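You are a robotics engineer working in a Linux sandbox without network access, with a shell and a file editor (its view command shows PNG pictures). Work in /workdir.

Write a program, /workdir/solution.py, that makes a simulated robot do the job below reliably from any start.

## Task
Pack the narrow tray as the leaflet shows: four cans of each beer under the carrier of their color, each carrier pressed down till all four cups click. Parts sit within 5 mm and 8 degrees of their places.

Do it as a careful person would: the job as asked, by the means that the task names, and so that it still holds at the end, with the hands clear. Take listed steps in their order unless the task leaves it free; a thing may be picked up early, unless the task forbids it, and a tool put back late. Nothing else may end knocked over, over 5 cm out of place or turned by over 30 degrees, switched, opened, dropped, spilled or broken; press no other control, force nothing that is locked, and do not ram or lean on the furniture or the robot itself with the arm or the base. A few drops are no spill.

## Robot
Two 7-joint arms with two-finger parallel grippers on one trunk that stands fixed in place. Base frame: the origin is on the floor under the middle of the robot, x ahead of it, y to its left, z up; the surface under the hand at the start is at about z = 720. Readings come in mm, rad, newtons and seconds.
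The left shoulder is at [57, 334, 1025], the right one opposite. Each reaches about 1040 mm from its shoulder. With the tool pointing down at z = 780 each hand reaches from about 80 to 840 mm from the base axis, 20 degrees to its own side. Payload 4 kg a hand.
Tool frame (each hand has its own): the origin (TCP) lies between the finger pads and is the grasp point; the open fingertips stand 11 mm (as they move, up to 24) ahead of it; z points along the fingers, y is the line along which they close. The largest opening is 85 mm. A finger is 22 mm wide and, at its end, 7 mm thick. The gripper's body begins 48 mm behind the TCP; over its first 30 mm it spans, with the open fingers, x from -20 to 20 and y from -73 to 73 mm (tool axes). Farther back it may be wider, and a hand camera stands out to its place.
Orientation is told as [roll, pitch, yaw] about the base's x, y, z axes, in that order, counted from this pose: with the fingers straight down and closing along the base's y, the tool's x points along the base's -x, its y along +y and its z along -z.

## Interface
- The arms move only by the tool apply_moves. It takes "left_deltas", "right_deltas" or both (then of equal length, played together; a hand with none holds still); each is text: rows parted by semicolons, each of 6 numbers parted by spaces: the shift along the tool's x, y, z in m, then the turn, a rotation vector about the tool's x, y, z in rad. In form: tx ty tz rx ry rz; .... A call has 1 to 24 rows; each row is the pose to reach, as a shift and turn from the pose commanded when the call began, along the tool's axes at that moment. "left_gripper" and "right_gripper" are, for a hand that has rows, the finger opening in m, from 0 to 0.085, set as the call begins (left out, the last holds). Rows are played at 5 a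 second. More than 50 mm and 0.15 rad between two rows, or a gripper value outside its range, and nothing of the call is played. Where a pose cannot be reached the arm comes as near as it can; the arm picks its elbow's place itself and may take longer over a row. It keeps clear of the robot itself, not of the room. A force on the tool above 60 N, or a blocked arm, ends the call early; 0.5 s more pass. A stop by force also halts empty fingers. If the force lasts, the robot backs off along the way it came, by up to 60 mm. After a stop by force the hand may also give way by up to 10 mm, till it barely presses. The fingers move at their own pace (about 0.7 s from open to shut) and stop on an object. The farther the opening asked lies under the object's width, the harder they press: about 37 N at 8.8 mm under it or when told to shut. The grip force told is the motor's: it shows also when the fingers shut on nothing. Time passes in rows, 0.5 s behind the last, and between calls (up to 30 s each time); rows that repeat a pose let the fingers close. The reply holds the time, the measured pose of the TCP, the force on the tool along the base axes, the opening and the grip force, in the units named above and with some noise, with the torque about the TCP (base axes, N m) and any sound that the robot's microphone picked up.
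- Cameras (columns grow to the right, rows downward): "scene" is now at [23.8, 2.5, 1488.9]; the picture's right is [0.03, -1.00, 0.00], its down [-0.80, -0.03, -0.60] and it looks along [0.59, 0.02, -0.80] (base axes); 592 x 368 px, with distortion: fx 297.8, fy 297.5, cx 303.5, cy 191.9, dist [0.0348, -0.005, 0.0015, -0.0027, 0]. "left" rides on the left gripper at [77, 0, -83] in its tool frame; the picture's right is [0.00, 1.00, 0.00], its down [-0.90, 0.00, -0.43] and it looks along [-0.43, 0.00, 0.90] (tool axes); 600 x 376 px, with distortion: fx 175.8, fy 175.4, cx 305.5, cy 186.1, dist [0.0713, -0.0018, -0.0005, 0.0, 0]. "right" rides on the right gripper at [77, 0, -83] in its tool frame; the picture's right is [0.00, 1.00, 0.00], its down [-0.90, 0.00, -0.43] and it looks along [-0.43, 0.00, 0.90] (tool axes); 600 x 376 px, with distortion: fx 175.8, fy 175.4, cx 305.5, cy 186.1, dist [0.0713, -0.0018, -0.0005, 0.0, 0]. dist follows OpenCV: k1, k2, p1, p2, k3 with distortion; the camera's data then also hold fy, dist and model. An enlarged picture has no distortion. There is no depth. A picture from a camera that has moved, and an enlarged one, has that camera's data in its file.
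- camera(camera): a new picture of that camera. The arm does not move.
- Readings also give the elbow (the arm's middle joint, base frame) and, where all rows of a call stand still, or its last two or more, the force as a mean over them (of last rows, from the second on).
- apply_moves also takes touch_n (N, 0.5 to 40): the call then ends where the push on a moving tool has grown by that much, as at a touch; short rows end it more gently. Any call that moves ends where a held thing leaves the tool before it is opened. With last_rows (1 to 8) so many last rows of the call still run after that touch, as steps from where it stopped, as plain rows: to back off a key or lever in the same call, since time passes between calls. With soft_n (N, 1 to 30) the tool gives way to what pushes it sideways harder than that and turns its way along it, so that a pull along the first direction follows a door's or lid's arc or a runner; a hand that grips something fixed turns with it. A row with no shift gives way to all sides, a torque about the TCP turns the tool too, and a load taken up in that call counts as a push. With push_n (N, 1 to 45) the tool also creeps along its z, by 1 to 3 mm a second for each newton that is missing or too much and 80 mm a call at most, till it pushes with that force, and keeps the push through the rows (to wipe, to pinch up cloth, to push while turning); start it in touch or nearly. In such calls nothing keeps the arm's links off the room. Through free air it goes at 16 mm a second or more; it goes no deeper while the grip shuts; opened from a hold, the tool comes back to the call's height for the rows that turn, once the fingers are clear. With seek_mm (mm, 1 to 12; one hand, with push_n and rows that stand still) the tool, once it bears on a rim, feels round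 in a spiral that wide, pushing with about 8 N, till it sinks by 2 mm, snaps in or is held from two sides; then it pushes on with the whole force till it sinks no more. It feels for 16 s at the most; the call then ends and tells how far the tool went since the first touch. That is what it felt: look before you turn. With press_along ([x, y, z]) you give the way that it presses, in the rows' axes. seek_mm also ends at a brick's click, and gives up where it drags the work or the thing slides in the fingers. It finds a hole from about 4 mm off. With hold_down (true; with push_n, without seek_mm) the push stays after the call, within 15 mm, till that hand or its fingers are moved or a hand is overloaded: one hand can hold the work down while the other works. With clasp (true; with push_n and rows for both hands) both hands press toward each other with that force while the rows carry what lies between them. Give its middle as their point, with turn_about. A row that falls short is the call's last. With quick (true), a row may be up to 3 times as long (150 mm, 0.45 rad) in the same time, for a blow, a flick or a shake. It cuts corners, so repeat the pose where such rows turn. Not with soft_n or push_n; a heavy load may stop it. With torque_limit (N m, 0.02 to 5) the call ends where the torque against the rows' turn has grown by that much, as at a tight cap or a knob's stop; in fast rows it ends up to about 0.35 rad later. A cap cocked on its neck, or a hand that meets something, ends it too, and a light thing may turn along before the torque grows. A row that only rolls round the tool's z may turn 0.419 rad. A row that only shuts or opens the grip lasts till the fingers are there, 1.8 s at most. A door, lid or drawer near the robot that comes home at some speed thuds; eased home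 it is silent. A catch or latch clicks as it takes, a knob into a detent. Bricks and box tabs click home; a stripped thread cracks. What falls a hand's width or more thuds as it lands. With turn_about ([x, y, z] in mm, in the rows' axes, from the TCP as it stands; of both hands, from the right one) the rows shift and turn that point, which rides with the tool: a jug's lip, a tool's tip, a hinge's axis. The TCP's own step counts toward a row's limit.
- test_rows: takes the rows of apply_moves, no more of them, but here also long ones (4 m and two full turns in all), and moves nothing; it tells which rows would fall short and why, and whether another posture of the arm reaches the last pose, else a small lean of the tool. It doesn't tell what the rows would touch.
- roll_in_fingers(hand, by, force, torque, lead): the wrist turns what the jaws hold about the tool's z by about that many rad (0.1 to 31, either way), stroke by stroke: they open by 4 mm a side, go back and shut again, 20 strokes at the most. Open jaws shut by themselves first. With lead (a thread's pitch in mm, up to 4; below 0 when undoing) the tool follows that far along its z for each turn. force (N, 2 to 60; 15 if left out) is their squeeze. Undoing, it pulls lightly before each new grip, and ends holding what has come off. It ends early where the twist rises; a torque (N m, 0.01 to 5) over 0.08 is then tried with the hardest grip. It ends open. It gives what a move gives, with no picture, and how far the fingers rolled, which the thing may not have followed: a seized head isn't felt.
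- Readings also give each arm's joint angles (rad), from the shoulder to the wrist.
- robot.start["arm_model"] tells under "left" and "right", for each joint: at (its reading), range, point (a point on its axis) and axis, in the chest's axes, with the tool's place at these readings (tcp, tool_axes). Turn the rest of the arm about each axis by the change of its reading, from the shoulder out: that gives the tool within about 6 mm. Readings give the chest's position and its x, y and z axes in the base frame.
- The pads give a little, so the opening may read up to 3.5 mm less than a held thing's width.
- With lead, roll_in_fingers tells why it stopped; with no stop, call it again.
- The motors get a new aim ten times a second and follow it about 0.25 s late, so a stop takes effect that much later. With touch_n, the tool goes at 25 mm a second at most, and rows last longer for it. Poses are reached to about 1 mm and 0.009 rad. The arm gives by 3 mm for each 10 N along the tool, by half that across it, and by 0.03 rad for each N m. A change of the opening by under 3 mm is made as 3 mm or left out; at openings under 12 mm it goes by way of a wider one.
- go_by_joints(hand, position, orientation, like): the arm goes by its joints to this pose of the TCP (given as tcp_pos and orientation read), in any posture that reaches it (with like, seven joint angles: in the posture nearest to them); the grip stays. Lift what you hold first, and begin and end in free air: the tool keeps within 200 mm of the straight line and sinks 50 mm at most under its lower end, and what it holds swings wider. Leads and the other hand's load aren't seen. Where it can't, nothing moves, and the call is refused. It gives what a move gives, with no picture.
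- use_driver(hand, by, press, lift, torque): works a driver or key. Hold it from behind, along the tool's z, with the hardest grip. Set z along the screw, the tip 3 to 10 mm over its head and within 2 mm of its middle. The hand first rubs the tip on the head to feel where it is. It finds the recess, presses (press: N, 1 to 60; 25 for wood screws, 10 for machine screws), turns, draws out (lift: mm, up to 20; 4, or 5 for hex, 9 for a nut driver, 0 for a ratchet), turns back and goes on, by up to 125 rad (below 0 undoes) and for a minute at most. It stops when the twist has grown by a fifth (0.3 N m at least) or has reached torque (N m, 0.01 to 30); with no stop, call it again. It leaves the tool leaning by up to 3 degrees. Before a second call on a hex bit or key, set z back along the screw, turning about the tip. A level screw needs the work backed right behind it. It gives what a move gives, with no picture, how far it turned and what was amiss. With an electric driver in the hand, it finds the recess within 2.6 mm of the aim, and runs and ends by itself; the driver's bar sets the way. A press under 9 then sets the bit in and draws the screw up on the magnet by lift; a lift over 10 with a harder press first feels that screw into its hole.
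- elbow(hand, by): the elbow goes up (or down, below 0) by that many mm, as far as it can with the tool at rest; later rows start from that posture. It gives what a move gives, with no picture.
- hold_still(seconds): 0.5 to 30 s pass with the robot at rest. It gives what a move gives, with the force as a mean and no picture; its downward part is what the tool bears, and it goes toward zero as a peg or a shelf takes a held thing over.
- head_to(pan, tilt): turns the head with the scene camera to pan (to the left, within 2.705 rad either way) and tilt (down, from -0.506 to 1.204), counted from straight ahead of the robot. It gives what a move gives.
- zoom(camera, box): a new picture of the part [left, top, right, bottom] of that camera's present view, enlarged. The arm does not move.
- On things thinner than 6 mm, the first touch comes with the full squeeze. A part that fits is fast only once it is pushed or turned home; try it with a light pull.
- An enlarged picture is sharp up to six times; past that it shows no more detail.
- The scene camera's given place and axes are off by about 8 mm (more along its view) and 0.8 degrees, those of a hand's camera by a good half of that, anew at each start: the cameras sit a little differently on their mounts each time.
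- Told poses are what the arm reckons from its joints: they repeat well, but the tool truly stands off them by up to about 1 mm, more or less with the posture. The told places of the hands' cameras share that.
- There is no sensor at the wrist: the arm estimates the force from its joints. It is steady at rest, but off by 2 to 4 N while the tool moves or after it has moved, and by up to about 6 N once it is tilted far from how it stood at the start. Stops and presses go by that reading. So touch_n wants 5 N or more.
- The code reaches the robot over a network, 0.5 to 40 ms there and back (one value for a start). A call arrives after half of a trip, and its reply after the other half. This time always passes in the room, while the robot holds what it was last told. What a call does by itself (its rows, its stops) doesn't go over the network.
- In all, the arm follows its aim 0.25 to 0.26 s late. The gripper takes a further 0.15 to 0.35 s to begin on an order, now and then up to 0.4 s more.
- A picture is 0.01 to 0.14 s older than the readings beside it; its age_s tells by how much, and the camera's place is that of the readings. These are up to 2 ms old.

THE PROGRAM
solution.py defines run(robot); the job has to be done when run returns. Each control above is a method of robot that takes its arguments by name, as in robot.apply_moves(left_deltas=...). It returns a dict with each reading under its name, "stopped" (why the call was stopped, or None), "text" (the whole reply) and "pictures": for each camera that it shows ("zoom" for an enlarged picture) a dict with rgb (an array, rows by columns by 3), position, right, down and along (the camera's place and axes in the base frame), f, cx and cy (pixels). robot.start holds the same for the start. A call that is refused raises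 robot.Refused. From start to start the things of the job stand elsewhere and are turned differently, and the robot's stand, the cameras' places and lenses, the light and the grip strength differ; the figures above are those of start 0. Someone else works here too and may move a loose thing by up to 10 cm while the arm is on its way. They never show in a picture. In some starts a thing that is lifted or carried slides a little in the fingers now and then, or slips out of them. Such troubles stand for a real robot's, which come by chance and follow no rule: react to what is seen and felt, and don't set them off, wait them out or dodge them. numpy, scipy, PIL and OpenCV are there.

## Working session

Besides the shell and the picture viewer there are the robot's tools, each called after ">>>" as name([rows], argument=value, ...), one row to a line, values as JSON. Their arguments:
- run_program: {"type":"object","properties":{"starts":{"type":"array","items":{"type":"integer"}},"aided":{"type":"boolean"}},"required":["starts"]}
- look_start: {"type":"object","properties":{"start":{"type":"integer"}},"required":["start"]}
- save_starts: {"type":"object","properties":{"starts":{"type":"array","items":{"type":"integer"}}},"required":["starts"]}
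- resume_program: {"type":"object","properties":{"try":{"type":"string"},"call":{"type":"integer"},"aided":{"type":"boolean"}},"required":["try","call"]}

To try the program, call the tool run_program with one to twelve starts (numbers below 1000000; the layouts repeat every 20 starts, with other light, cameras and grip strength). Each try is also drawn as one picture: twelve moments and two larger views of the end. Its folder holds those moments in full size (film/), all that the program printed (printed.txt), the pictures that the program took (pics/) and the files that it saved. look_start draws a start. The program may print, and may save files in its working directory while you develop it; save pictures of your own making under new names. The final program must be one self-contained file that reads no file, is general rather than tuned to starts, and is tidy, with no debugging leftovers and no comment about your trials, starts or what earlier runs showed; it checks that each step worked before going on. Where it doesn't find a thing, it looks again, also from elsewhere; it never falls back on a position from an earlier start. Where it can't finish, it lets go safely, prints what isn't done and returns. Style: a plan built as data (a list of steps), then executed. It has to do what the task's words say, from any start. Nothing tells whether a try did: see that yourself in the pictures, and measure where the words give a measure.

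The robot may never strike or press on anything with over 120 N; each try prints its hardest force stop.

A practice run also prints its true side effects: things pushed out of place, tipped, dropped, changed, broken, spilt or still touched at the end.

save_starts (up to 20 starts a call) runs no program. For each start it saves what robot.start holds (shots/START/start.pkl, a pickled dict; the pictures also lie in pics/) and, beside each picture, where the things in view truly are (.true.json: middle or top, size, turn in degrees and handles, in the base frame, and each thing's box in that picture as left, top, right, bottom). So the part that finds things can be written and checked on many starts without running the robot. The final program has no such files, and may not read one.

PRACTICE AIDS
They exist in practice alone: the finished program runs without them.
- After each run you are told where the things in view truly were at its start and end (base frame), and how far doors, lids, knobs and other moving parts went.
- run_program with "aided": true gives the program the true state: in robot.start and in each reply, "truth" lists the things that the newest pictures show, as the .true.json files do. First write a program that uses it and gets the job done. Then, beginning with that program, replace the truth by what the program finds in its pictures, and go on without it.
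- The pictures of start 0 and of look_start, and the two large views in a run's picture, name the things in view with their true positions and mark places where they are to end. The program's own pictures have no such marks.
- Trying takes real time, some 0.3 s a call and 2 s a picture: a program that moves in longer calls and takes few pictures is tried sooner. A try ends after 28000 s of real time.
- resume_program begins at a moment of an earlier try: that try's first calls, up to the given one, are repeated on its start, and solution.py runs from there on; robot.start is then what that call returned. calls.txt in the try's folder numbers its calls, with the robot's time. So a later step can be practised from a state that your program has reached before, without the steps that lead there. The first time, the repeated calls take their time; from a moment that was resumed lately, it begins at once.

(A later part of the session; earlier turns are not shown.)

View /workdir/runs/073_start101/film.png

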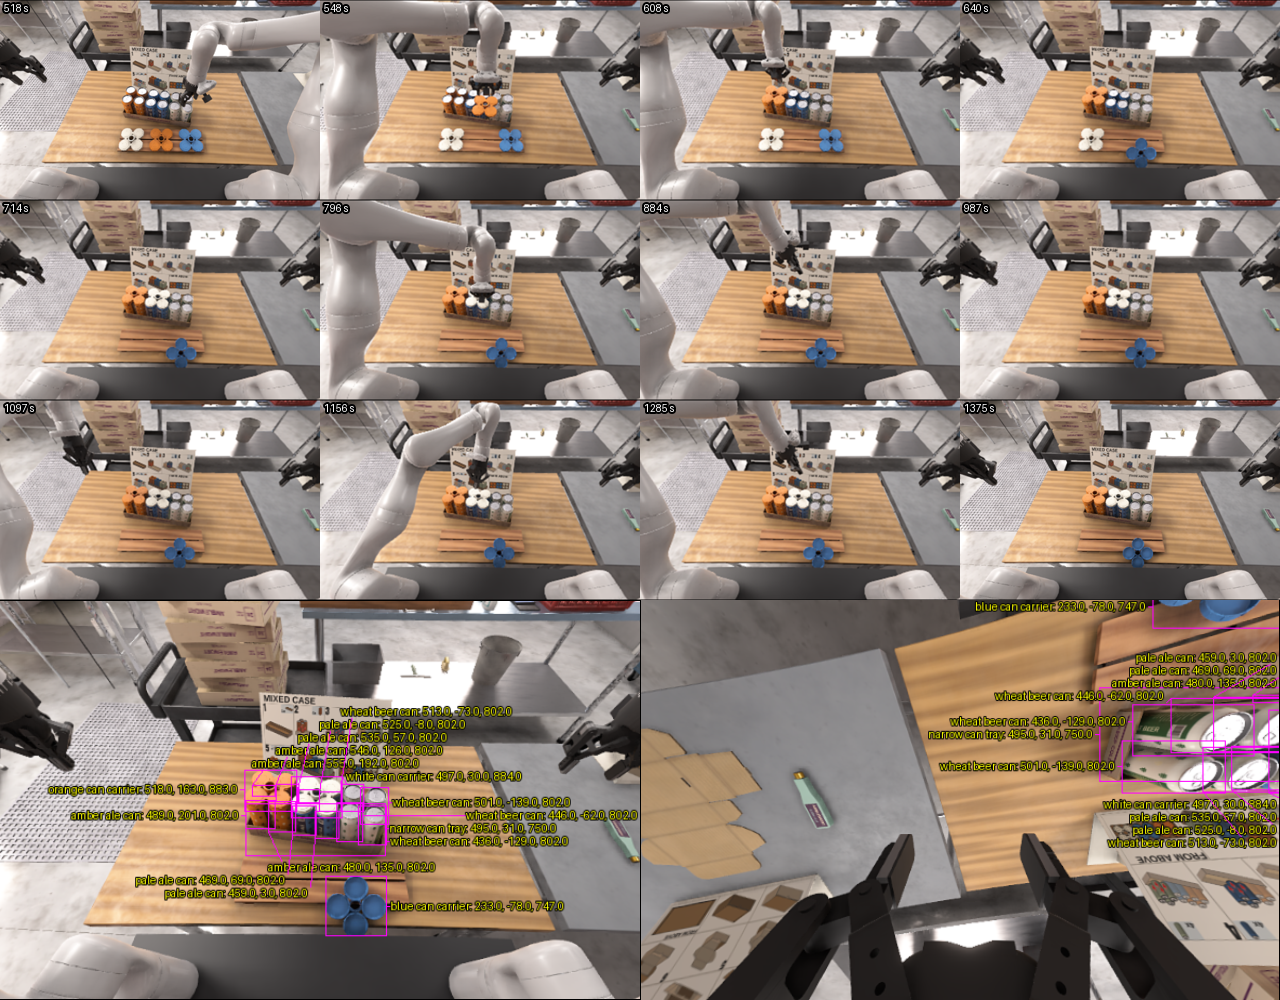

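```bash
cd /workdir; md5sum solution.py dev/old/v55/solution_final.py; ls dev; cat dev/build.sh dev/final.sh; wc -l dev/p*.py; cat /tmp/sub.py
```

```text
848c8a173ee7dd225ee7321523b026a5  solution.py
848c8a173ee7dd225ee7321523b026a5  dev/old/v55/solution_final.py
base.py
build.sh
dbg.py
e1.py
e10.py
e11.py
e12.py
e13.py
e14.py
e15.py
e16.py
e17.py
e18.py
e19.py
e2.py
e20.py
e21.py
e22.py
e23.py
e24.py
e25.py
e3.py
e4.py
e6.py
e7.py
e8.py
e9.py
final.sh
lay.py
lib0.py
lint.py
m1.py
mount0.pkl
mount0_old.pkl
old
p0_head.py
p1_view.py
p2_lid.py
p3_tray.py
p4_a_solid.py
p4_b_leaflet.py
p4_carrier.py
p4_fallen.py
p5_hand.py
p6_cell.py
p7_routes.py
p8_cans.py
p8_lying.py
p9_carriers.py
p9_plan.py
rep.sh
res.py
rig.py
sab.py
sab2.py
t1.py
t10.py
t11.py
t12.py
t13.py
t14.py
t15.py
t16.py
t17.py
t18.py
t19.py
t2.py
t20.py
t21.py
t22.py
t23.py
t24.py
t25.py
t26.py
t27.py
t28.py
t29.py
t3.py
t30.py
t31.py
t32.py
t33.py
t34.py
t35.py
t36.py
t37.py
t38.py
t39.py
t4.py
t40.py
t41.py
t42.py
t43.py
t44.py
t45.py
t46.py
t47.py
t48.py
t49.py
t5.py
t50.py
t51.py
t52.py
t53.py
t54.py
t55.py
t56.py
t57.py
t58.py
t59.py
t6.py
t60.py
t61.py
t62.py
t63.py
t64.py
t65.py
t66.py
t67.py
t68.py
t69.py
t7.py
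t70.py
t71.py
t8.py
t9.py
v0.py
#!/bin/bash
cd /workdir/dev; cat p[0-9]_*.py dbg.py "$@" > ../solution.py; python3 -c "import ast;ast.parse(open('/workdir/solution.py').read())"
#!/bin/bash
cd /workdir/dev; cat p[0-9]_*.py | grep -v '^\s*debug[a-z_]*(' > ../solution.py; python3 lint.py ../solution.py
    81 dev/p0_head.py
   187 dev/p1_view.py
    83 dev/p2_lid.py
    75 dev/p3_tray.py
    74 dev/p4_a_solid.py
    58 dev/p4_b_leaflet.py
    51 dev/p4_carrier.py
    81 dev/p4_fallen.py
   248 dev/p5_hand.py
   393 dev/p6_cell.py
    68 dev/p7_routes.py
   337 dev/p8_cans.py
   134 dev/p8_lying.py
   184 dev/p9_carriers.py
    88 dev/p9_plan.py
  2142 total
def sub(name, *pairs):
    s = open(name).read()
    for a, b in pairs:
        assert s.count(a) == 1, (name, a, s.count(a))
        s = s.replace(a, b)
    open(name, "w").write(s)
```

```bash
cd /workdir/dev; cat p0_head.py p1_view.py p6_cell.py
```

```text
"""Pack a mixed case: twelve cans into the tray as the leaflet shows, then a carrier on each four.

Lengths are in mm and angles in rad, in the robot's base frame unless told otherwise.
"""
import functools
import itertools
import math
from dataclasses import dataclass, replace
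from typing import Callable

import cv2
import numpy as np
from scipy import ndimage, sparse
from scipy.optimize import least_squares, linear_sum_assignment
from scipy.sparse.csgraph import dijkstra
from scipy.spatial.transform import Rotation

BEERS = ("blue", "white", "orange")        # from the coldest colour to the warmest
USUAL_WARMTHS = (-0.6, 0.1, 0.8)
CAN_RADIUS, CAN_HEIGHT = 33.0, 156.5
LIP_RADIUS, RIM_RADIUS, PANEL_RADIUS, PANEL_DEPTH = 27.3, 25.65, 23.15, 4.1
TRAY_INSIDE = np.array([68.5, 202.4])      # half sizes, across and along
TRAY_WALLS = np.array([3.0, 5.5])
TRAY_HEIGHT, TRAY_FLOOR, PITCH = 59.2, 3.0, 67.0
CUP_RADIUS, CUP_SHOULDER, SKIRT_RADIUS, SKIRT_DEPTH = 30.3, 1.0, 31.5, 10.0
DISC_RADIUS, RING_BORE, RING_RADIUS, RING_HEIGHT = 24.0, 13.4, 17.8, 12.1
CUP_OVER_LID, CLICK_TRAVEL = 4.6, 1.4      # a cup's top over its can's lid, and how far it sinks
RACK_SIZE, RACK_CUP_HEIGHT = np.array([66.0, 242.0]), 31.0
CORNERS = np.array([[1, 1], [-1, 1], [-1, -1], [1, -1]]) * PITCH / 2
UP = np.array([0.0, 0.0, 1.0])


def unit(angle):
    return np.stack([np.cos(angle), np.sin(angle)], -1)


def lifted(xy, z):
    xy = np.asarray(xy, float)
    return np.concatenate([xy[..., :2], np.broadcast_to(z, xy.shape[:-1])[..., None]], -1)


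def norm(v):
    return np.linalg.norm(v, axis=-1)


def turned(xy, angle):
    c, s = math.cos(angle), math.sin(angle)
    return np.asarray(xy, float) @ np.array([[c, s], [-s, c]])


def bearing(v):
    return math.atan2(v[1], v[0])


def wrapped(angle, period=2 * math.pi):
    return (angle + period / 2) % period - period / 2


@dataclass
class Frame:
    """The place and turn of a thing that lies level."""
    centre: np.ndarray
    yaw: float

    def to_base(self, xy):
        return self.centre[:2] + turned(xy, self.yaw)

    def to_own(self, xy):
        return turned(np.asarray(xy)[..., :2] - self.centre[:2], -self.yaw)

    def outside(self, xy, half_sizes):
        """How far points lie outside a box of these half sizes; below zero if they are inside."""
        return (np.abs(self.to_own(xy)) - half_sizes).max(-1)


def fitted_frame(owns, points, z):
    """The frame in which the points lie most nearly at the places `owns`."""
    owns, points = np.asarray(owns), np.asarray(points)[:, :2]
    products = (owns - owns.mean(0)).T @ (points - points.mean(0))
    yaw = math.atan2(products[0, 1] - products[1, 0], np.trace(products))
    return Frame(lifted(points.mean(0) - turned(owns.mean(0), yaw), z), yaw)

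# ---------------------------------------------------------------- pictures

class View:
    """A picture with its camera; `mount` is the camera's shift and turn from its told place."""

    def __init__(self, picture, mount=np.zeros(6)):
        self.rgb = np.asarray(picture["rgb"], np.float32)
        self.size = np.array(self.rgb.shape[1::-1])
        self.told_place = np.array(picture["position"], float)
        self.told_axes = Rotation.from_matrix(
            np.array([picture["right"], picture["down"], picture["along"]], float).T).as_matrix()
        self.focal = np.array([picture["f"], picture.get("fy", picture["f"])], float)
        self.centre = np.array([picture["cx"], picture["cy"]], float)
        self.dist = np.array(picture.get("dist", np.zeros(5)), float)
        self.gripper = None
        self.remount(mount)

    def remount(self, mount):
        self.place = self.told_place + self.told_axes @ mount[:3]
        self.axes = self.told_axes @ Rotation.from_rotvec(mount[3:]).as_matrix()

    def project(self, points):
        local = (np.asarray(points, float) - self.place) @ self.axes
        depth = np.maximum(local[..., 2], 1e-3)
        x, y = np.clip(local[..., 0] / depth, -3, 3), np.clip(local[..., 1] / depth, -3, 3)
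        k1, k2, p1, p2, k3 = self.dist
        r = x * x + y * y
        gain = 1 + r * (k1 + r * (k2 + r * k3))
        bent = np.stack([x * gain + 2 * p1 * x * y + p2 * (r + 2 * x * x),
                         y * gain + p1 * (r + 2 * y * y) + 2 * p2 * x * y], -1)
        return np.where(r[..., None] < 6, bent * self.focal + self.centre, -1e4)

    def shows(self, points, border=2):
        pixels = self.project(points)
        return np.all((pixels >= border) & (pixels <= self.size - 1 - border), -1)

    def sees(self, points, lids=()):
        """Which points are in the picture, hidden neither by the cans under these lids nor by the
        camera's own gripper."""
        clear, rays = self.shows(points, 4), self.place - points
        for lid in lids:
            ends = np.clip((lid[2] - np.array([[CAN_HEIGHT], [0]]) - points[:, 2]) / rays[:, 2], 0, 1)
            along = ((lid - points)[:, :2] * rays[:, :2]).sum(1) / np.maximum(norm(rays[:, :2]) ** 2, 1e-6)
            nearest = points + np.clip(along, *ends)[:, None] * rays
            clear &= (norm((nearest - lid)[:, :2]) > CAN_RADIUS + 1.5) | (points[:, 2] > lid[2] - 10)
        if self.gripper:
            place, axes, boxes = self.gripper
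            starts, rays = (points - place) @ axes, rays @ axes + 1e-9
            for box in boxes:
                cuts = (box[:, None] + np.array([-3, 3])[:, None, None] - starts) / rays
                clear &= np.maximum(cuts.min(0).max(1), 0) > np.minimum(cuts.max(0).min(1), 1)
        return clear

    def colours(self, points):
        pixels = self.project(points).astype(np.float32)
        grid = pixels.reshape(-1, pixels.shape[-2], 2)
        found = cv2.remap(self.rgb, grid, None, cv2.INTER_CUBIC, borderMode=cv2.BORDER_REPLICATE)
        return np.clip(found, 0, 255).reshape(pixels.shape[:-1] + (3,))

    def grain(self, point):
        """The mm that one pixel covers at this point."""
        return ((point - self.place) @ self.axes[:, 2]) / self.focal[0]

    def at_height(self, point, z):
        """The point at height z that lies on the same line of sight."""
        return self.place + (point - self.place) * (z - self.place[2]) / (point[..., 2:] - self.place[2])


def level_grid(low, high, step, z):
    xs, ys = np.arange(low[0], high[0], step), np.arange(low[1], high[1], step)
    return lifted(np.stack(np.meshgrid(xs, ys, indexing="ij"), -1), z)


def peaks(score, spacing, least, most):
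    found = np.argwhere((score == ndimage.maximum_filter(score, spacing)) & (score > least))
    return sorted(map(tuple, found), key=lambda at: -score[at])[:most]


def crest(profiles):
    """For each row the place of its highest value, to a fraction of a sample, and that value."""
    rows = np.arange(len(profiles))
    at = np.clip(profiles.argmax(1), 1, profiles.shape[1] - 2)
    left, mid, right = profiles[rows, at - 1], profiles[rows, at], profiles[rows, at + 1]
    bend = np.minimum(left - 2 * mid + right, -1e-9)
    return at + np.clip(0.5 * (left - right) / bend, -1, 1), mid


def robust_solve(design, values, weights, scale):
    """Weighted least squares that drops outliers; gives the solution and the residuals."""
    trust = weights
    for width in (3.0, 2.0, 1.5, 1.0, 1.0, 1.0):
        root = np.sqrt(trust)
        solution = np.linalg.lstsq(design * root[:, None], values * root, rcond=None)[0]
        residuals = values - design @ solution
        trust = weights / (1 + (residuals / (width * scale)) ** 2) ** 2
    return solution, residuals


def circle_votes(image, valid, step, radii):
    """How well the edges round each pixel line up with circles of these radii (1 at best)."""
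    smooth = cv2.GaussianBlur(np.log(image + 12), (0, 0), 0.8)
    down, across = cv2.Sobel(smooth, cv2.CV_32F, 0, 1), cv2.Sobel(smooth, cv2.CV_32F, 1, 0)
    power = (down ** 2 + across ** 2).sum(-1) + 0.15
    stretch = (down ** 2 - across ** 2).sum(-1) / power * valid
    shear = (2 * down * across).sum(-1) / power * valid
    reach = int(radii[1] / step) + 1
    i, j = np.mgrid[-reach:reach + 1, -reach:reach + 1]
    ring = (np.hypot(i, j) * step >= radii[0]) & (np.hypot(i, j) * step <= radii[1])
    ring, twice = ring / ring.sum(), 2 * np.arctan2(j, i)
    return (cv2.filter2D(stretch, -1, ring * np.cos(twice), borderType=cv2.BORDER_CONSTANT)
            + cv2.filter2D(shear, -1, ring * np.sin(twice), borderType=cv2.BORDER_CONSTANT))


def warmth(rgb):
    return np.log((rgb[..., 0] + 4) / (rgb[..., 2] + 4))


def name_colours(things, each):
    """Names things by how their colours compare, given that there are so many of each colour at most."""
    misses = np.subtract.outer([thing.warmth for thing in things], np.repeat(USUAL_WARMTHS, each))
    for index, slot in zip(*linear_sum_assignment(misses ** 2)):
        things[index].colour = BEERS[slot // each]
    return things


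def trial_grid(*axes):
    """All combinations of the (reach, step) ranges, one row each."""
    ranges = [np.arange(-int(reach / step), int(reach / step) + 1) * step for reach, step in axes]
    return np.stack(np.meshgrid(*ranges), -1).reshape(-1, len(axes))


@dataclass
class Edges:
    """Points on a model's level edges. Along `normals` it gets brighter (sign 1), darker (-1) or
    just changes (0); `design` tells how far each point moves that way with each parameter."""
    points: np.ndarray
    normals: np.ndarray
    signs: np.ndarray
    design: np.ndarray
    visible: np.ndarray


def match_edges(view, edges, trials, blur, contrast):
    """The change of parameters that lays the edges on the picture's, and which of them are there."""
    points, normals, signs, design = (part[edges.visible] for part in
                                      (edges.points, edges.normals, edges.signs, edges.design))
    found = np.zeros(len(edges.points), bool)
    if len(points) < 20:
        return np.zeros(design.shape[1]), found
    expected, step = trials @ design.T, blur / 3
    count = int((np.abs(expected).max() + 5 * blur) / step)
    offsets = np.arange(-count, count + 1) * step
    samples = points[:, None] + lifted(normals, 0.0)[:, None] * offsets[None, :, None]
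    colours = view.colours(samples)
    slope = ndimage.gaussian_filter1d(colours, 3, axis=1, order=1) * 3
    response = np.where(signs[:, None] == 0, np.sqrt((slope ** 2).mean(-1)), slope.mean(-1) * signs[:, None])
    level = ndimage.gaussian_filter1d(colours.mean(-1), 6, axis=1) + 12
    inside = view.shows(samples, 4)
    strongest = ndimage.maximum_filter1d(np.abs(response), 15, axis=1) + 1e-6
    vote = np.tanh(strongest / level / (2 * contrast)) * response / strongest * inside
    rows = np.arange(len(points))
    columns = np.rint(expected / step).astype(int) + count
    change = trials[vote[rows, columns].sum(1).argmax()]
    for _ in range(2):
        middle = np.clip(np.rint(design @ change / step).astype(int) + count, 5, 2 * count - 5)
        at, strength = crest(response[rows[:, None], middle[:, None] + np.arange(-5, 6)])
        weights = np.clip(strength / level[rows, middle] / (2 * contrast), 0, 1)
        weights *= inside[rows, middle] & (np.abs(at - 5) < 4.5)
        misses = (middle + at - 5 - count) * step - design @ change
        more, residuals = robust_solve(np.r_[design, 0.3 * np.eye(len(change))], np.r_[misses, 0 * change],
                                       np.r_[weights, np.ones(len(change))], 0.8 * blur)
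        change = change + more
    found[edges.visible] = (np.abs(residuals[:len(points)]) < 0.8 * blur) & (weights > 0.5)
    return change, found


def joined(parts):
    return Edges(*(np.concatenate([getattr(part, name) for part in parts])
                   for name in ("points", "normals", "signs", "design", "visible")))


def rigid_design(points, normals, centre, arm):
    """Edge motion for a shift in x, a shift in y and a turn that moves a point at `arm` by 1 mm."""
    levers = (points - centre)[:, :2] / arm
    return np.c_[normals, levers[:, 0] * normals[:, 1] - levers[:, 1] * normals[:, 0]]


# ---------------------------------------------------------------- the workplace

NOMINAL_TABLE = 720.0
TABLE_LOW, TABLE_HIGH = np.array([170.0, -700.0]), np.array([920.0, 700.0])
TRAY_LOW, TRAY_HIGH = np.array([340.0, -260.0]), np.array([760.0, 260.0])
TABLE_SIZE, TABLE_MARGIN = np.array([345.0, 600.0]), 65.0
TABLE_FROM_RACK = np.array([230.0, 0.0, 0.0])
EASY_JOINTS = [-1.3, 0.48, -1.4, 1.5, 0.47, 1.58, 2.65]


def adjust_cameras(sightings, mounts, z):
    """Finds the cameras' mounts and the lids' height for which all sightings of a lid agree."""
    places, owners = [], []
    for _, _, lid in sightings:
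        gaps = [norm(lid.centre[:2] - place) for place in places]
        if min(gaps, default=1e9) > 40:
            places.append(lid.centre[:2])
        owners.append(int(np.argmin([norm(lid.centre[:2] - place) for place in places])))
    names = list(mounts)
    cameras = np.array([names.index(name) for name, _, _ in sightings])
    told_places = np.array([view.told_place for _, view, _ in sightings])
    told_axes = np.array([view.told_axes for _, view, _ in sightings])
    rays = np.array([(lid.centre - view.place) @ view.axes for _, view, lid in sightings])
    leeway = np.r_[np.tile([8.0] * 3 + [0.015] * 3, 3), 10.0] / 0.3
    expected = np.r_[np.zeros(18), NOMINAL_TABLE + CAN_HEIGHT]

    def misses(values):
        own = values[:18].reshape(3, 6)[cameras]
        origins = told_places + np.einsum("nij,nj->ni", told_axes, own[:, :3])
        ways = np.einsum("nij,nj->ni", told_axes, Rotation.from_rotvec(own[:, 3:]).apply(rays))
        hits = origins + ways * ((values[18] - origins[:, 2]) / ways[:, 2])[:, None]
        return np.r_[(hits[:, :2] - values[19:].reshape(-1, 2)[owners]).ravel(), (values[:19] - expected) / leeway]

    values = np.r_[np.concatenate([mounts[name] for name in names]), z, np.ravel(places)]
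    for loss, scale in (("soft_l1", 1.0), ("cauchy", 0.5)):
        values = least_squares(misses, values, loss=loss, f_scale=scale, x_scale="jac").x
    errors = norm(misses(values)[:-19].reshape(-1, 2))
    agreeing = {name: int((errors[cameras == i] < 1.0).sum()) for i, name in enumerate(names)}
    debug("adjust", len(errors), agreeing, "median", np.median(errors), "max", errors.max(), "z", values[18], values[:18].reshape(3, 6) * ([1] * 3 + [57.3] * 3))
    return dict(zip(names, values[:18].reshape(3, 6))), values[18], agreeing


class Workplace:
    """The hands, the head camera and what was last seen of the cans and the tray."""

    def __init__(self, robot):
        self.robot = robot
        self.hands = [Hand(robot, "left"), Hand(robot, "right")]
        self.table, self.head_mount, self.head = NOMINAL_TABLE, np.zeros(6), None
        self.cans, self.carriers, self.beers = [], [], []
        self.tray, self.rack, self.leaflet = None, None, None
        self.calibrated, self.surveyed, self.tried = False, False, []

    @property
    def lid_level(self):
        return self.table + CAN_HEIGHT
< truncated lines 326-409 >
... hand.swing_to(rest, EASY_JOINTS)

    def above(self, pose):
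        """The pose from which a hand comes down to this one, clear of all standing cans."""
        return pose.at(max(pose.place[2], self.lid_level + 70))

    def make_ready(self):
        for hand in self.hands:
            hand.move(hand.aim.at(self.rest_pose(hand).place[2]), opening=WIDE_OPEN)
            self.park(hand)
        self.robot.head_to(pan=0.0, tilt=0.96)
        self.head = View(self.robot.camera(camera="scene")["pictures"]["scene"])

    def overlook(self, points):
        """An enlarged picture of these points from the head camera."""
        self.head.remount(self.head_mount)
        reply = self.robot.zoom(camera="scene", box=zoom_box(self.head, points))
        return View(reply["pictures"]["zoom"], self.head_mount)

    def lookout(self, hand, middle, height):
        """The pose in which a hand's camera, so high above the table, has the freest view of a place."""
        (offset, lens_axes), nearby, options = hand.lens_on_tool, around(middle, 50)[0], []
        for tilt, turn in itertools.product((-0.45, -0.2, 0.0, 0.25, 0.5), (0.2, 1.3, 2.3)):
            pose = Pose(middle, hand.heading(middle) + hand.side * turn, tilt)
            sight = pose.axes @ lens_axes[:, 2]
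            pose.place = middle + sight * (self.table + height - middle[2]) / sight[2] - pose.axes @ offset
            free = hand.lens_at(pose.place, pose.axes).sees(nearby, self.lids()).mean()
            roomy = self.gaps(pose.place + gripper_outline(WIDE_OPEN) @ pose.axes.T, self.lids()).min() > 25
            if roomy and hand.slack(pose) > 5 and hand.side * pose.place[1] > -120:
                options.append((0.3 * tilt + 0.03 * turn - free, pose))
        return next((pose for _, pose in sorted(options, key=lambda option: option[0]) if hand.reaches(pose)), None)

    def hand_views(self, points, height=430.0):
        """Pictures of these points from each hand that gets to look at them, the nearer hand first."""
        middle = np.reshape(points, (-1, 3)).mean(0)
        for hand in sorted(self.hands, key=lambda hand: -hand.side * middle[1]):
            pose = self.lookout(hand, middle, height)
            if pose:
                hand.move(self.above(pose), pose, step=48.0)
                view = hand.look(points)
                self.park(hand)
                yield view

    def views(self, points):
        """Pictures of these points: from the head and, as long as more are asked for, from the hands."""
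        yield self.overlook(points)
        yield from self.hand_views(points)

    def sweep(self, z):
        """Enlarged pictures that cover the whole table, each with its box."""
        size = (TABLE_HIGH - TABLE_LOW) / (2, 3)
        for cell in np.ndindex(2, 3):
            low, high = TABLE_LOW + size * cell - 35, TABLE_LOW + size * cell + size + 35
            yield self.overlook(level_grid(low, high + 1, 20.0, z)), low, high

    def note_lids(self, found, view, low, high):
        """Adds the view's lids to those found; a lid in the tray stands higher by the tray's floor."""
        for lid in find_lids(view, low, high, self.lid_level):
            if self.in_tray(lid.centre):
                lid.centre = view.at_height(lid.centre, self.lid_level + TRAY_FLOOR)
            if all(norm(lid.centre - other.centre) > 40 for other in found):
                found.append(lid)

    def calibration_poses(self, hand, middle):
        offset, lens_axes = hand.lens_on_tool
        for turn, tilt, distance in ((-0.45, 0, 240), (0.2, 0.45, 260), (0.8, 0, 300), (1.4, -0.4, 240),
                                     (1.6, 0.4, 260), (2.0, 0, 220), (2.55, 0, 280)):
            pose = Pose(middle, hand.heading(middle) + hand.side * turn, tilt)
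            pose.place = middle - pose.axes @ (offset + distance * lens_axes[:, 2])
            if hand.slack(pose) > 0:
                yield pose

    def calibrate(self):
        """Looks at the standing cans from many sides to learn how each camera truly sits."""
        self.make_ready()
        self.cans = []
        for view, low, high in self.sweep(self.lid_level):
            self.note_lids(self.cans, view, low, high)
        views = []
        for hand in self.hands:
            own = np.array([lid for lid in self.lids() if hand.side * (lid[1] - np.mean(self.lids(), 0)[1]) > 0])
            if len(own) < 3:
                raise Setback(f"too few cans are seen on the {hand.name}")
            middle = own.mean(0)
            nearest = own[np.argsort(norm(own - middle))[:5]]
            views.append(("scene", self.overlook(around(own, 50))))
            for pose in self.calibration_poses(hand, middle):
                if hand.reaches(pose):
                    hand.move(pose)
                    debug('cal pose', pose.place, pose.yaw, pose.tilt, hand.reading('joint angles'))
                    views.append((hand.name, hand.look(around(nearest, 40))))
            self.park(hand)
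        mounts, z = {name: np.zeros(6) for name in ("left", "right", "scene")}, self.lid_level
        low, high = np.min(self.lids(), 0)[:2] - 70, np.max(self.lids(), 0)[:2] + 70
        for _ in range(2):
            sightings = [(name, view, lid) for name, view in views for lid in find_lids(view, low, high, z, 0.85)]
            mounts, z, agreeing = adjust_cameras(sightings, mounts, z)
            for name, view in views:
                view.remount(mounts[name])
        if min(agreeing.values()) < 7:
            raise Setback("the cameras' views of the cans don't agree")
        self.table, self.head_mount = z - CAN_HEIGHT, mounts["scene"]
        for hand in self.hands:
            hand.mount = mounts[hand.name]
        self.calibrated = True
        debug("CAL", (self.table, self.head_mount.tolist(), [h.mount.tolist() for h in self.hands]))

    def tray_outline(self):
        corners = self.tray.to_base(np.sign(CORNERS) * (TRAY_INSIDE + 20))
        return np.r_[lifted(corners, self.tray.centre[2] - 15), lifted(corners, self.lid_level + 10)]

    def search_tray(self, view, low, high, packed=()):
        """Finds the tray within a box of the table: by the packed cans, or by its rim while they are few."""
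        lids = [lid.centre for lid in find_lids(view, low - 280, high + 280, self.lid_level + TRAY_FLOOR)]
        if len(packed) > 2 and len(lids) > 2:
            self.tray = follow_cans(self.tray, packed, lids)
        else:
            self.tray = find_tray(view, low, high, self.table + TRAY_HEIGHT, lids)

    def tray_views(self, packed):
        """Pictures of the tray, each with the packed cans that help to fit it: first of where it lay,
        then of where a search finds it, at last from the hands."""
        area = level_grid(TRAY_LOW - (80, 200), TRAY_HIGH + (80, 200), 20.0, self.table + TRAY_HEIGHT)
        if self.tray:
            yield self.overlook(self.tray_outline()), packed
        for helping in (packed, []):
            self.search_tray(self.overlook(area), TRAY_LOW, TRAY_HIGH, helping)
            view = self.overlook(self.tray_outline())
            self.search_tray(view, self.tray.centre[:2] - 40, self.tray.centre[:2] + 40, helping)
            yield view, helping
        for view in self.hand_views(area):
            self.search_tray(view, TRAY_LOW, TRAY_HIGH)
            yield view, []

    def survey_tray(self):
        """Finds the tray anew; gives the cans seen in it."""
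        known = self.tray
        for view, helping in self.tray_views(self.in_tray_axes(self.packed())):
            outline, found = self.tray_outline(), []
            self.note_lids(found, view, outline.min(0)[:2] - 60, outline.max(0)[:2] + 60)
            lids = [can.centre for can in found]
            shown = [own for own in helping if can_gaps(self.tray.to_base(own), lids) < 9 - 2 * CAN_RADIUS]
            tray, share = fit_tray(view, self.tray, lids, shown if len(shown) > len(helping) / 3 else helping, 8.0)
            debug("survey tray", tray.centre, math.degrees(tray.yaw), share)
            shift = norm(tray.centre - known.centre) + abs(tray.yaw - known.yaw) * TRAY_INSIDE[1] if known else np.inf
            if share > (0.45 if shift < 1.0 else 0.62):
                self.tray = known if shift < 1.0 and helping else tray
                debug("  packed", " ".join("%.1f%s" % (c.warmth, (lambda o: o - (np.floor(o / PITCH) + 0.5) * PITCH)(self.tray.to_own(c.centre)).round(1)) for c in sorted(found, key=lambda c: -c.centre[1]) if self.in_tray(c.centre)))
                return [can for can in found if self.in_tray(can.centre)]
        self.tray = known
        raise Setback("the tray isn't seen")

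    def side_views(self):
        """A picture from a hand of each side of the table."""
        for side in (1, -1):
            yield from itertools.islice(self.hand_views(around(self.tray.centre + (0, 330 * side, 0), 500)), 1)

    def can_views(self):
        """Pictures with their boxes: of where loose cans stood, of the whole table, then from the hands."""
        for side in (1, -1):
            loose = [lid for lid in self.lids() if not self.in_tray(lid) and side * self.tray.to_own(lid)[1] > 0]
            if loose:
                points = around(loose, 60).reshape(-1, 3)
                yield self.overlook(points), points.min(0)[:2], points.max(0)[:2]
        yield from self.sweep(self.lid_level)
        for view in self.side_views():
            yield view, view.place[:2] - 350, view.place[:2] + 350

    def survey_cans(self):
        found, views = self.survey_tray(), self.can_views()
        while len(found) < 12 and (sighting := next(views, None)):
            self.note_lids(found, *sighting)
        self.cans = name_colours(found, 4)
        debug("survey cans", len(found), " ".join("%s%s" % (c.colour[:1], c.centre[:2].round()) for c in found if not self.in_tray(c.centre)))

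    def survey_full_tray(self):
        """Follows the full tray, whose rim is mostly hidden, by the bare lids and the pressed cups."""
        outline, z = around(self.tray_outline(), 40).reshape(-1, 3), self.lid_level + TRAY_FLOOR
        tops = [lid.centre for lid in find_lids(self.overlook(outline), outline.min(0) - 60, outline.max(0) + 60, z)]
        covered = []
        for carrier in self.carriers:
            if self.clicks(self.beers.index(carrier.colour)):
                cups = carrier.to_base(lifted(CORNERS, 0.0))
                tops += list(self.head.at_height(cups, z + CUP_OVER_LID - CLICK_TRAVEL))
            elif carrier.centre[2] > z:
                covered.append(carrier.colour)
        if len(tops) < 3:
            raise Setback("the packed cans aren't seen")
        owns, tops = np.array(self.in_tray_axes(self.cans)), lifted(tops, z)
        telling = [own for own, can in zip(owns, self.cans) if can.colour not in covered]
        for tray in (self.tray, follow_cans(self.tray, telling, tops)):
            gaps = norm(tray.to_base(owns)[:, None] - tops[:, :2])
            shown, nearest = gaps.min(1) < 6, tops[gaps.argmin(1)]
            if shown.sum() > max(2, 0.9 * len(tops)):
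                self.tray = fitted_frame(owns[shown], nearest[shown], tray.centre[2])
                for can, own, top, seen in zip(self.cans, owns, nearest, shown):
                    can.centre = top if seen else lifted(self.tray.to_base(own), z)
                debug("survey full", self.tray.centre, math.degrees(self.tray.yaw), shown.sum(), " ".join("%s%s" % (c.colour[0], (lambda o: o - (np.floor(o / PITCH) + 0.5) * PITCH)(self.tray.to_own(c.centre)).round(1)) for c in sorted(self.cans, key=lambda c: -c.centre[1])))
                return
        raise Setback("the packed cans don't stand as they did")

    def note_carriers(self, found, sightings):
        """Adds the carriers in pictures with their boxes to those found. Of two fits at one place the better
        one stays, a level one if they are nearly as good, and none that would be sunk into the table."""
        for leans, sighting in itertools.product(((0.0,), (0.15, 0.3), (0.45, 0.6)), sightings):
            if sum(carrier.share > 0.72 for carrier in found) < 3:
                fits = [fit for fit in found + find_carriers(*sighting, self.lids(), leans)
                        if fit.centre[2] > self.table + SKIRT_DEPTH - 4]
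                fits.sort(key=lambda fit: min(fit.lean, 0.07) - fit.share)
                spots = np.array([self.head.at_height(fit.centre, self.lid_level) for fit in fits])
                found[:] = [fit for i, fit in enumerate(fits) if np.all(norm(spots[:i] - spots[i]) > 55)][:3]

    def survey_carriers(self):
        """Finds the carriers in front of the tray and on top of the cans, if need be from the hands."""
        found, middle = [], self.tray.centre[:2]
        boxes = [(middle - (350, 400), middle + (-20, 400), self.table + RACK_CUP_HEIGHT)]
        if self.rack:
            boxes += [(middle - (180, 310), middle + (180, 310), self.lid_level + TRAY_FLOOR + CUP_OVER_LID)]
        self.note_carriers(found, [(self.overlook(level_grid(low, high, 20.0, z)), low, high, z)
                                   for low, high, z in boxes])
        views = self.hand_views(around(self.tray.centre - (110, 0, 0), 350))
        while len(found) < 3 and (view := next(views, None)):
            self.note_carriers(found, [(view, middle - (350, 450), middle + (180, 450), z) for *_, z in boxes])
        self.carriers = name_colours(found, 1)
        debug("survey carriers", " ".join("%s %.2f %s yaw %.1f lean %.1f %.2f" % (c.colour[0], c.warmth, c.centre.round(1), math.degrees(c.yaw), math.degrees(c.lean), c.share) for c in self.carriers))
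        if not self.rack:
            if len(self.carriers) < 2:
                raise Setback("the carriers aren't seen")
            centres = [self.head.at_height(carrier.centre, self.table + RACK_CUP_HEIGHT) for carrier in self.carriers]
            self.rack = Frame(np.mean(centres, 0), 0.0)

    def read_leaflet(self):
        """Finds the leaflet, and reads from it in which order the beers are to stand."""
        for view in self.views(self.tray.centre + list(itertools.product((50, 450), (-400, 400), (-60, 220)))):
            self.leaflet = find_leaflet(view, self.tray, self.lids())
            self.beers = read_beers(view, self.leaflet, self.lids())
            debug("LEAFLET", self.leaflet.centre, math.degrees(self.leaflet.yaw), self.leaflet.share, self.beers)
            if self.beers:
                return
        raise Setback("the leaflet can't be read")

    def survey(self):
        """With the hands out of the way, finds the things on the table anew."""
        for hand in self.hands:
            self.park(hand)
        if len(self.packed()) == 12:
            self.survey_carriers()
            self.survey_full_tray()
        else:
            self.survey_cans()
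            if not self.rack or len(self.packed()) == 12:
                self.survey_carriers()
        self.surveyed = True
```

```bash
cd /workdir/dev; sed -n 50,145p p6_cell.py; cat p4_carrier.py
```

```text
        self.table, self.head_mount, self.head = NOMINAL_TABLE, np.zeros(6), None
        self.cans, self.carriers, self.beers = [], [], []
        self.tray, self.rack, self.leaflet = None, None, None
        self.calibrated, self.surveyed, self.tried = False, False, []

    @property
    def lid_level(self):
        return self.table + CAN_HEIGHT

    def lids(self, without=None):
        return [can.centre for can in self.cans if can is not without]

    def in_tray(self, point):
        return self.tray is not None and bool(np.all(np.abs(self.tray.to_own(point)) < TRAY_INSIDE))

    def slot(self, column, row):
        """Where a packed can's lid belongs; columns count from the left, rows from the back."""
        return lifted(self.tray.to_base(np.array([0.5 - row, 2.5 - column]) * PITCH), self.lid_level + TRAY_FLOOR)

    def seated(self, column, row):
        """The can that stands rightly in a slot, or None. While a slot beside it is still to be
        filled, it has to stand the more exactly."""
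        beside = np.array([self.slot(column, 1 - row), self.slot(min(column + 1, 5), row)])
        tolerance = 5.0 if np.all(can_gaps(beside, self.lids()) < -50) else 3.0
        return next((can for can in self.cans if can.colour == self.beers[column // 2]
                     and norm(can.centre - self.slot(column, row)) < tolerance), None)

    def packed(self, without=None):
        """The cans that stand rightly in the tray."""
        cans = [self.seated(*slot) for slot in np.ndindex(6, 2)] if self.beers else []
        return [can for can in cans if can and can is not without]

    def clicks(self, group):
        """How many cups of a group's carrier were heard to click; the carriers go on from left to right."""
        return max(0, sum(hand.clicks for hand in self.hands) - 4 * group)

    def in_tray_axes(self, cans):
        return [self.tray.to_own(can.centre) for can in cans]

    def bounds(self, *points):
        """The part of the table that lies well within its edges, widened to take in the points."""
        middle, reach = (self.rack.centre + TABLE_FROM_RACK)[:2], TABLE_SIZE - TABLE_MARGIN
        corners = np.array([middle - reach, middle + reach, *(point[:2] for point in points)])
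        return corners.min(0), corners.max(0)

    def gaps(self, points, lids):
        """How far points lie from the leaflet and from the standing cans under these lids."""
        offsets = points[..., None, :] - np.reshape(lids, (-1, 3))
        radii = np.interp(offsets[..., 2], [-14, -4], [CAN_RADIUS, 27.5])
        from_cans = np.maximum(norm(offsets[..., :2]) - radii, offsets[..., 2]).min(-1, initial=100)
        return np.minimum(from_cans, leaflet_gaps(self.leaflet, points)) if self.leaflet else from_cans

    def low_gaps(self, points):
        """How far points lie from the tray's walls and from the rack with its carriers."""
        heights, inside = points[..., 2] - self.table, -self.tray.outside(points, TRAY_INSIDE)
        from_walls = np.maximum(inside, self.tray.outside(points, TRAY_INSIDE + TRAY_WALLS))
        from_rack = np.maximum(self.rack.outside(points, RACK_SIZE), heights - RACK_CUP_HEIGHT - RING_HEIGHT)
        return np.minimum(np.maximum(from_walls, heights - TRAY_HEIGHT), from_rack)

    def leaflet_gaps(self, spots):
        """The gap that a can at each of the spots would have to the leaflet."""
        return leaflet_gaps(self.leaflet, lifted(spots, self.leaflet.centre[2])) - CAN_RADIUS

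    def shows_bare(self, view, points):
        """Which points a view shows over the table, with no can, leaflet or carrier before or behind them."""
        ground = view.at_height(points, self.table)
        bare = view.sees(points) & (self.rack.outside(ground - TABLE_FROM_RACK, TABLE_SIZE) < 0)
        for height in np.arange(0, LEAFLET_SLOPE[2], 16.0):
            bare[bare] = self.gaps(view.at_height(points[bare], self.table + height), self.lids()) > 8
        for carrier in self.carriers:
            bare &= norm(view.at_height(points, carrier.centre[2]) - carrier.centre) > 80
        return bare

    def rest_pose(self, hand):
        return Pose(np.array([400.0, hand.side * 500.0, self.table + 380]), hand.side * 0.2)

    def is_parked(self, hand):
        return norm(hand.aim.place - self.rest_pose(hand).place) < 5

    def park(self, hand):
        """Brings an arm out of the head camera's way, in a posture with room to turn the wrist."""
        rest = self.rest_pose(hand)
        if not self.is_parked(hand):
            if hand.aim.place[2] < self.lid_level + 55:
                hand.move(hand.aim.at(self.lid_level + 70), step=25.0)
            if hand.reaches(rest):
                hand.move(rest, step=48.0)
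            elif hand.aim.place[2] < self.lid_level + 130:
                hand.move(hand.aim.at(self.lid_level + 140))
        if not self.is_parked(hand) or np.abs(hand.reading("joint angles") - EASY_JOINTS).max() > 0.8:
            debug("swing", hand.name, hand.aim.place, hand.reading("joint angles"))
            hand.swing_to(rest, EASY_JOINTS)

    def above(self, pose):
        """The pose from which a hand comes down to this one, clear of all standing cans."""
        return pose.at(max(pose.place[2], self.lid_level + 70))


# ---------------------------------------------------------------- carriers

def carrier_outline(eye):
    """The outline of the four cups, the bore of the grip ring and, from close by, the shaded side of
    the disc on each cup. A carrier's centre lies in the plane of its cups' tops."""
    ways = lifted(unit(np.linspace(0, 2 * math.pi, 72, endpoint=False)), 0.0)
    for corner in lifted(CORNERS, 0.0):
        normals = ways[ways @ corner / norm(corner) > -0.35]
        slope = ((eye - corner - normals * CUP_RADIUS) * normals).sum(1, keepdims=True) / max(eye[2], 1.0)
        skirt = SKIRT_RADIUS + SKIRT_DEPTH * slope > CUP_RADIUS + CUP_SHOULDER * slope
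        outmost = np.where(skirt, normals * SKIRT_RADIUS - SKIRT_DEPTH * UP, normals * CUP_RADIUS - CUP_SHOULDER * UP)
        yield corner + outmost, np.cross(UP, normals), np.zeros(len(normals))
        facing = ways[(ways @ (eye - corner) > 0.3 * eye[2]) & (norm(eye) < 300)]
        yield corner + facing * DISC_RADIUS, np.cross(UP, facing), np.ones(len(facing))
    yield ways * RING_BORE + RING_HEIGHT * UP, np.cross(UP, ways), 1.0 * (ways @ eye < 0)


def fit_carrier(view, guess, lids, search):
    """The carrier near `guess`, or None; cups of unlike colours belong to two carriers."""
    carrier = fit_solid(view, guess, carrier_outline, lids, search)
    if carrier.share < 0.58 or carrier.lean > 0.9:
        return None
    tops = carrier.to_base(lifted(CORNERS[:, None] * np.array([[0.8], [1.0], [1.3]]), 0.0))
    warmths = np.array([np.median(warmth(view.colours(cup))) for cup in tops if view.sees(cup, lids).sum() > 1])
    tones = warmths.clip(-0.4, 0.5)
    if not len(tones) or np.mean(np.abs(tones - np.median(tones)) < 0.15) < 0.7:
        return None
    return replace(carrier, warmth=np.median(warmths))


def find_carriers(view, low, high, z, lids, leans=(0.0,)):
    """All carriers that the view shows within a box of the table, with their cups near height z and
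    leaning by about one of the angles."""
    step = 1.5
    grid = level_grid(low, high, step, z)
    valid = view.sees(grid.reshape(-1, 3), lids).reshape(grid.shape[:2]).astype(np.float32)
    votes = circle_votes(view.colours(grid), valid, step, (27.0, 32.0))
    votes = ndimage.gaussian_filter(ndimage.maximum_filter(votes, 3), 1.0)
    middle, padded = lifted((np.array(low) + high) / 2, z), np.pad(votes, 60)
    poses = [level_solid(middle, yaw).nudged(turn=lifted(lean * unit(way), 0.0))
             for lean in leans for way in np.arange(8 if lean else 1) * math.pi / 4
             for yaw in np.radians(np.arange(-45, 45, 4.5))]
    best, which = np.zeros(votes.shape), np.zeros(votes.shape, int)
    for index, pose in enumerate(poses):
        cells = np.rint((view.at_height(pose.to_base(lifted(CORNERS, 0.0)), z) - middle)[:, :2] / step).astype(int) + 60
        score = np.mean([padded[i:i + votes.shape[0], j:j + votes.shape[1]] for i, j in cells], 0)
        best, which = np.maximum(best, score), np.where(score > best, index, which)
    guesses = [replace(poses[which[at]], centre=grid[at]) for at in peaks(best, 21, 0.13, 10)]
    return [carrier for guess in guesses if (carrier := fit_carrier(view, guess, lids, 6.0))]
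```

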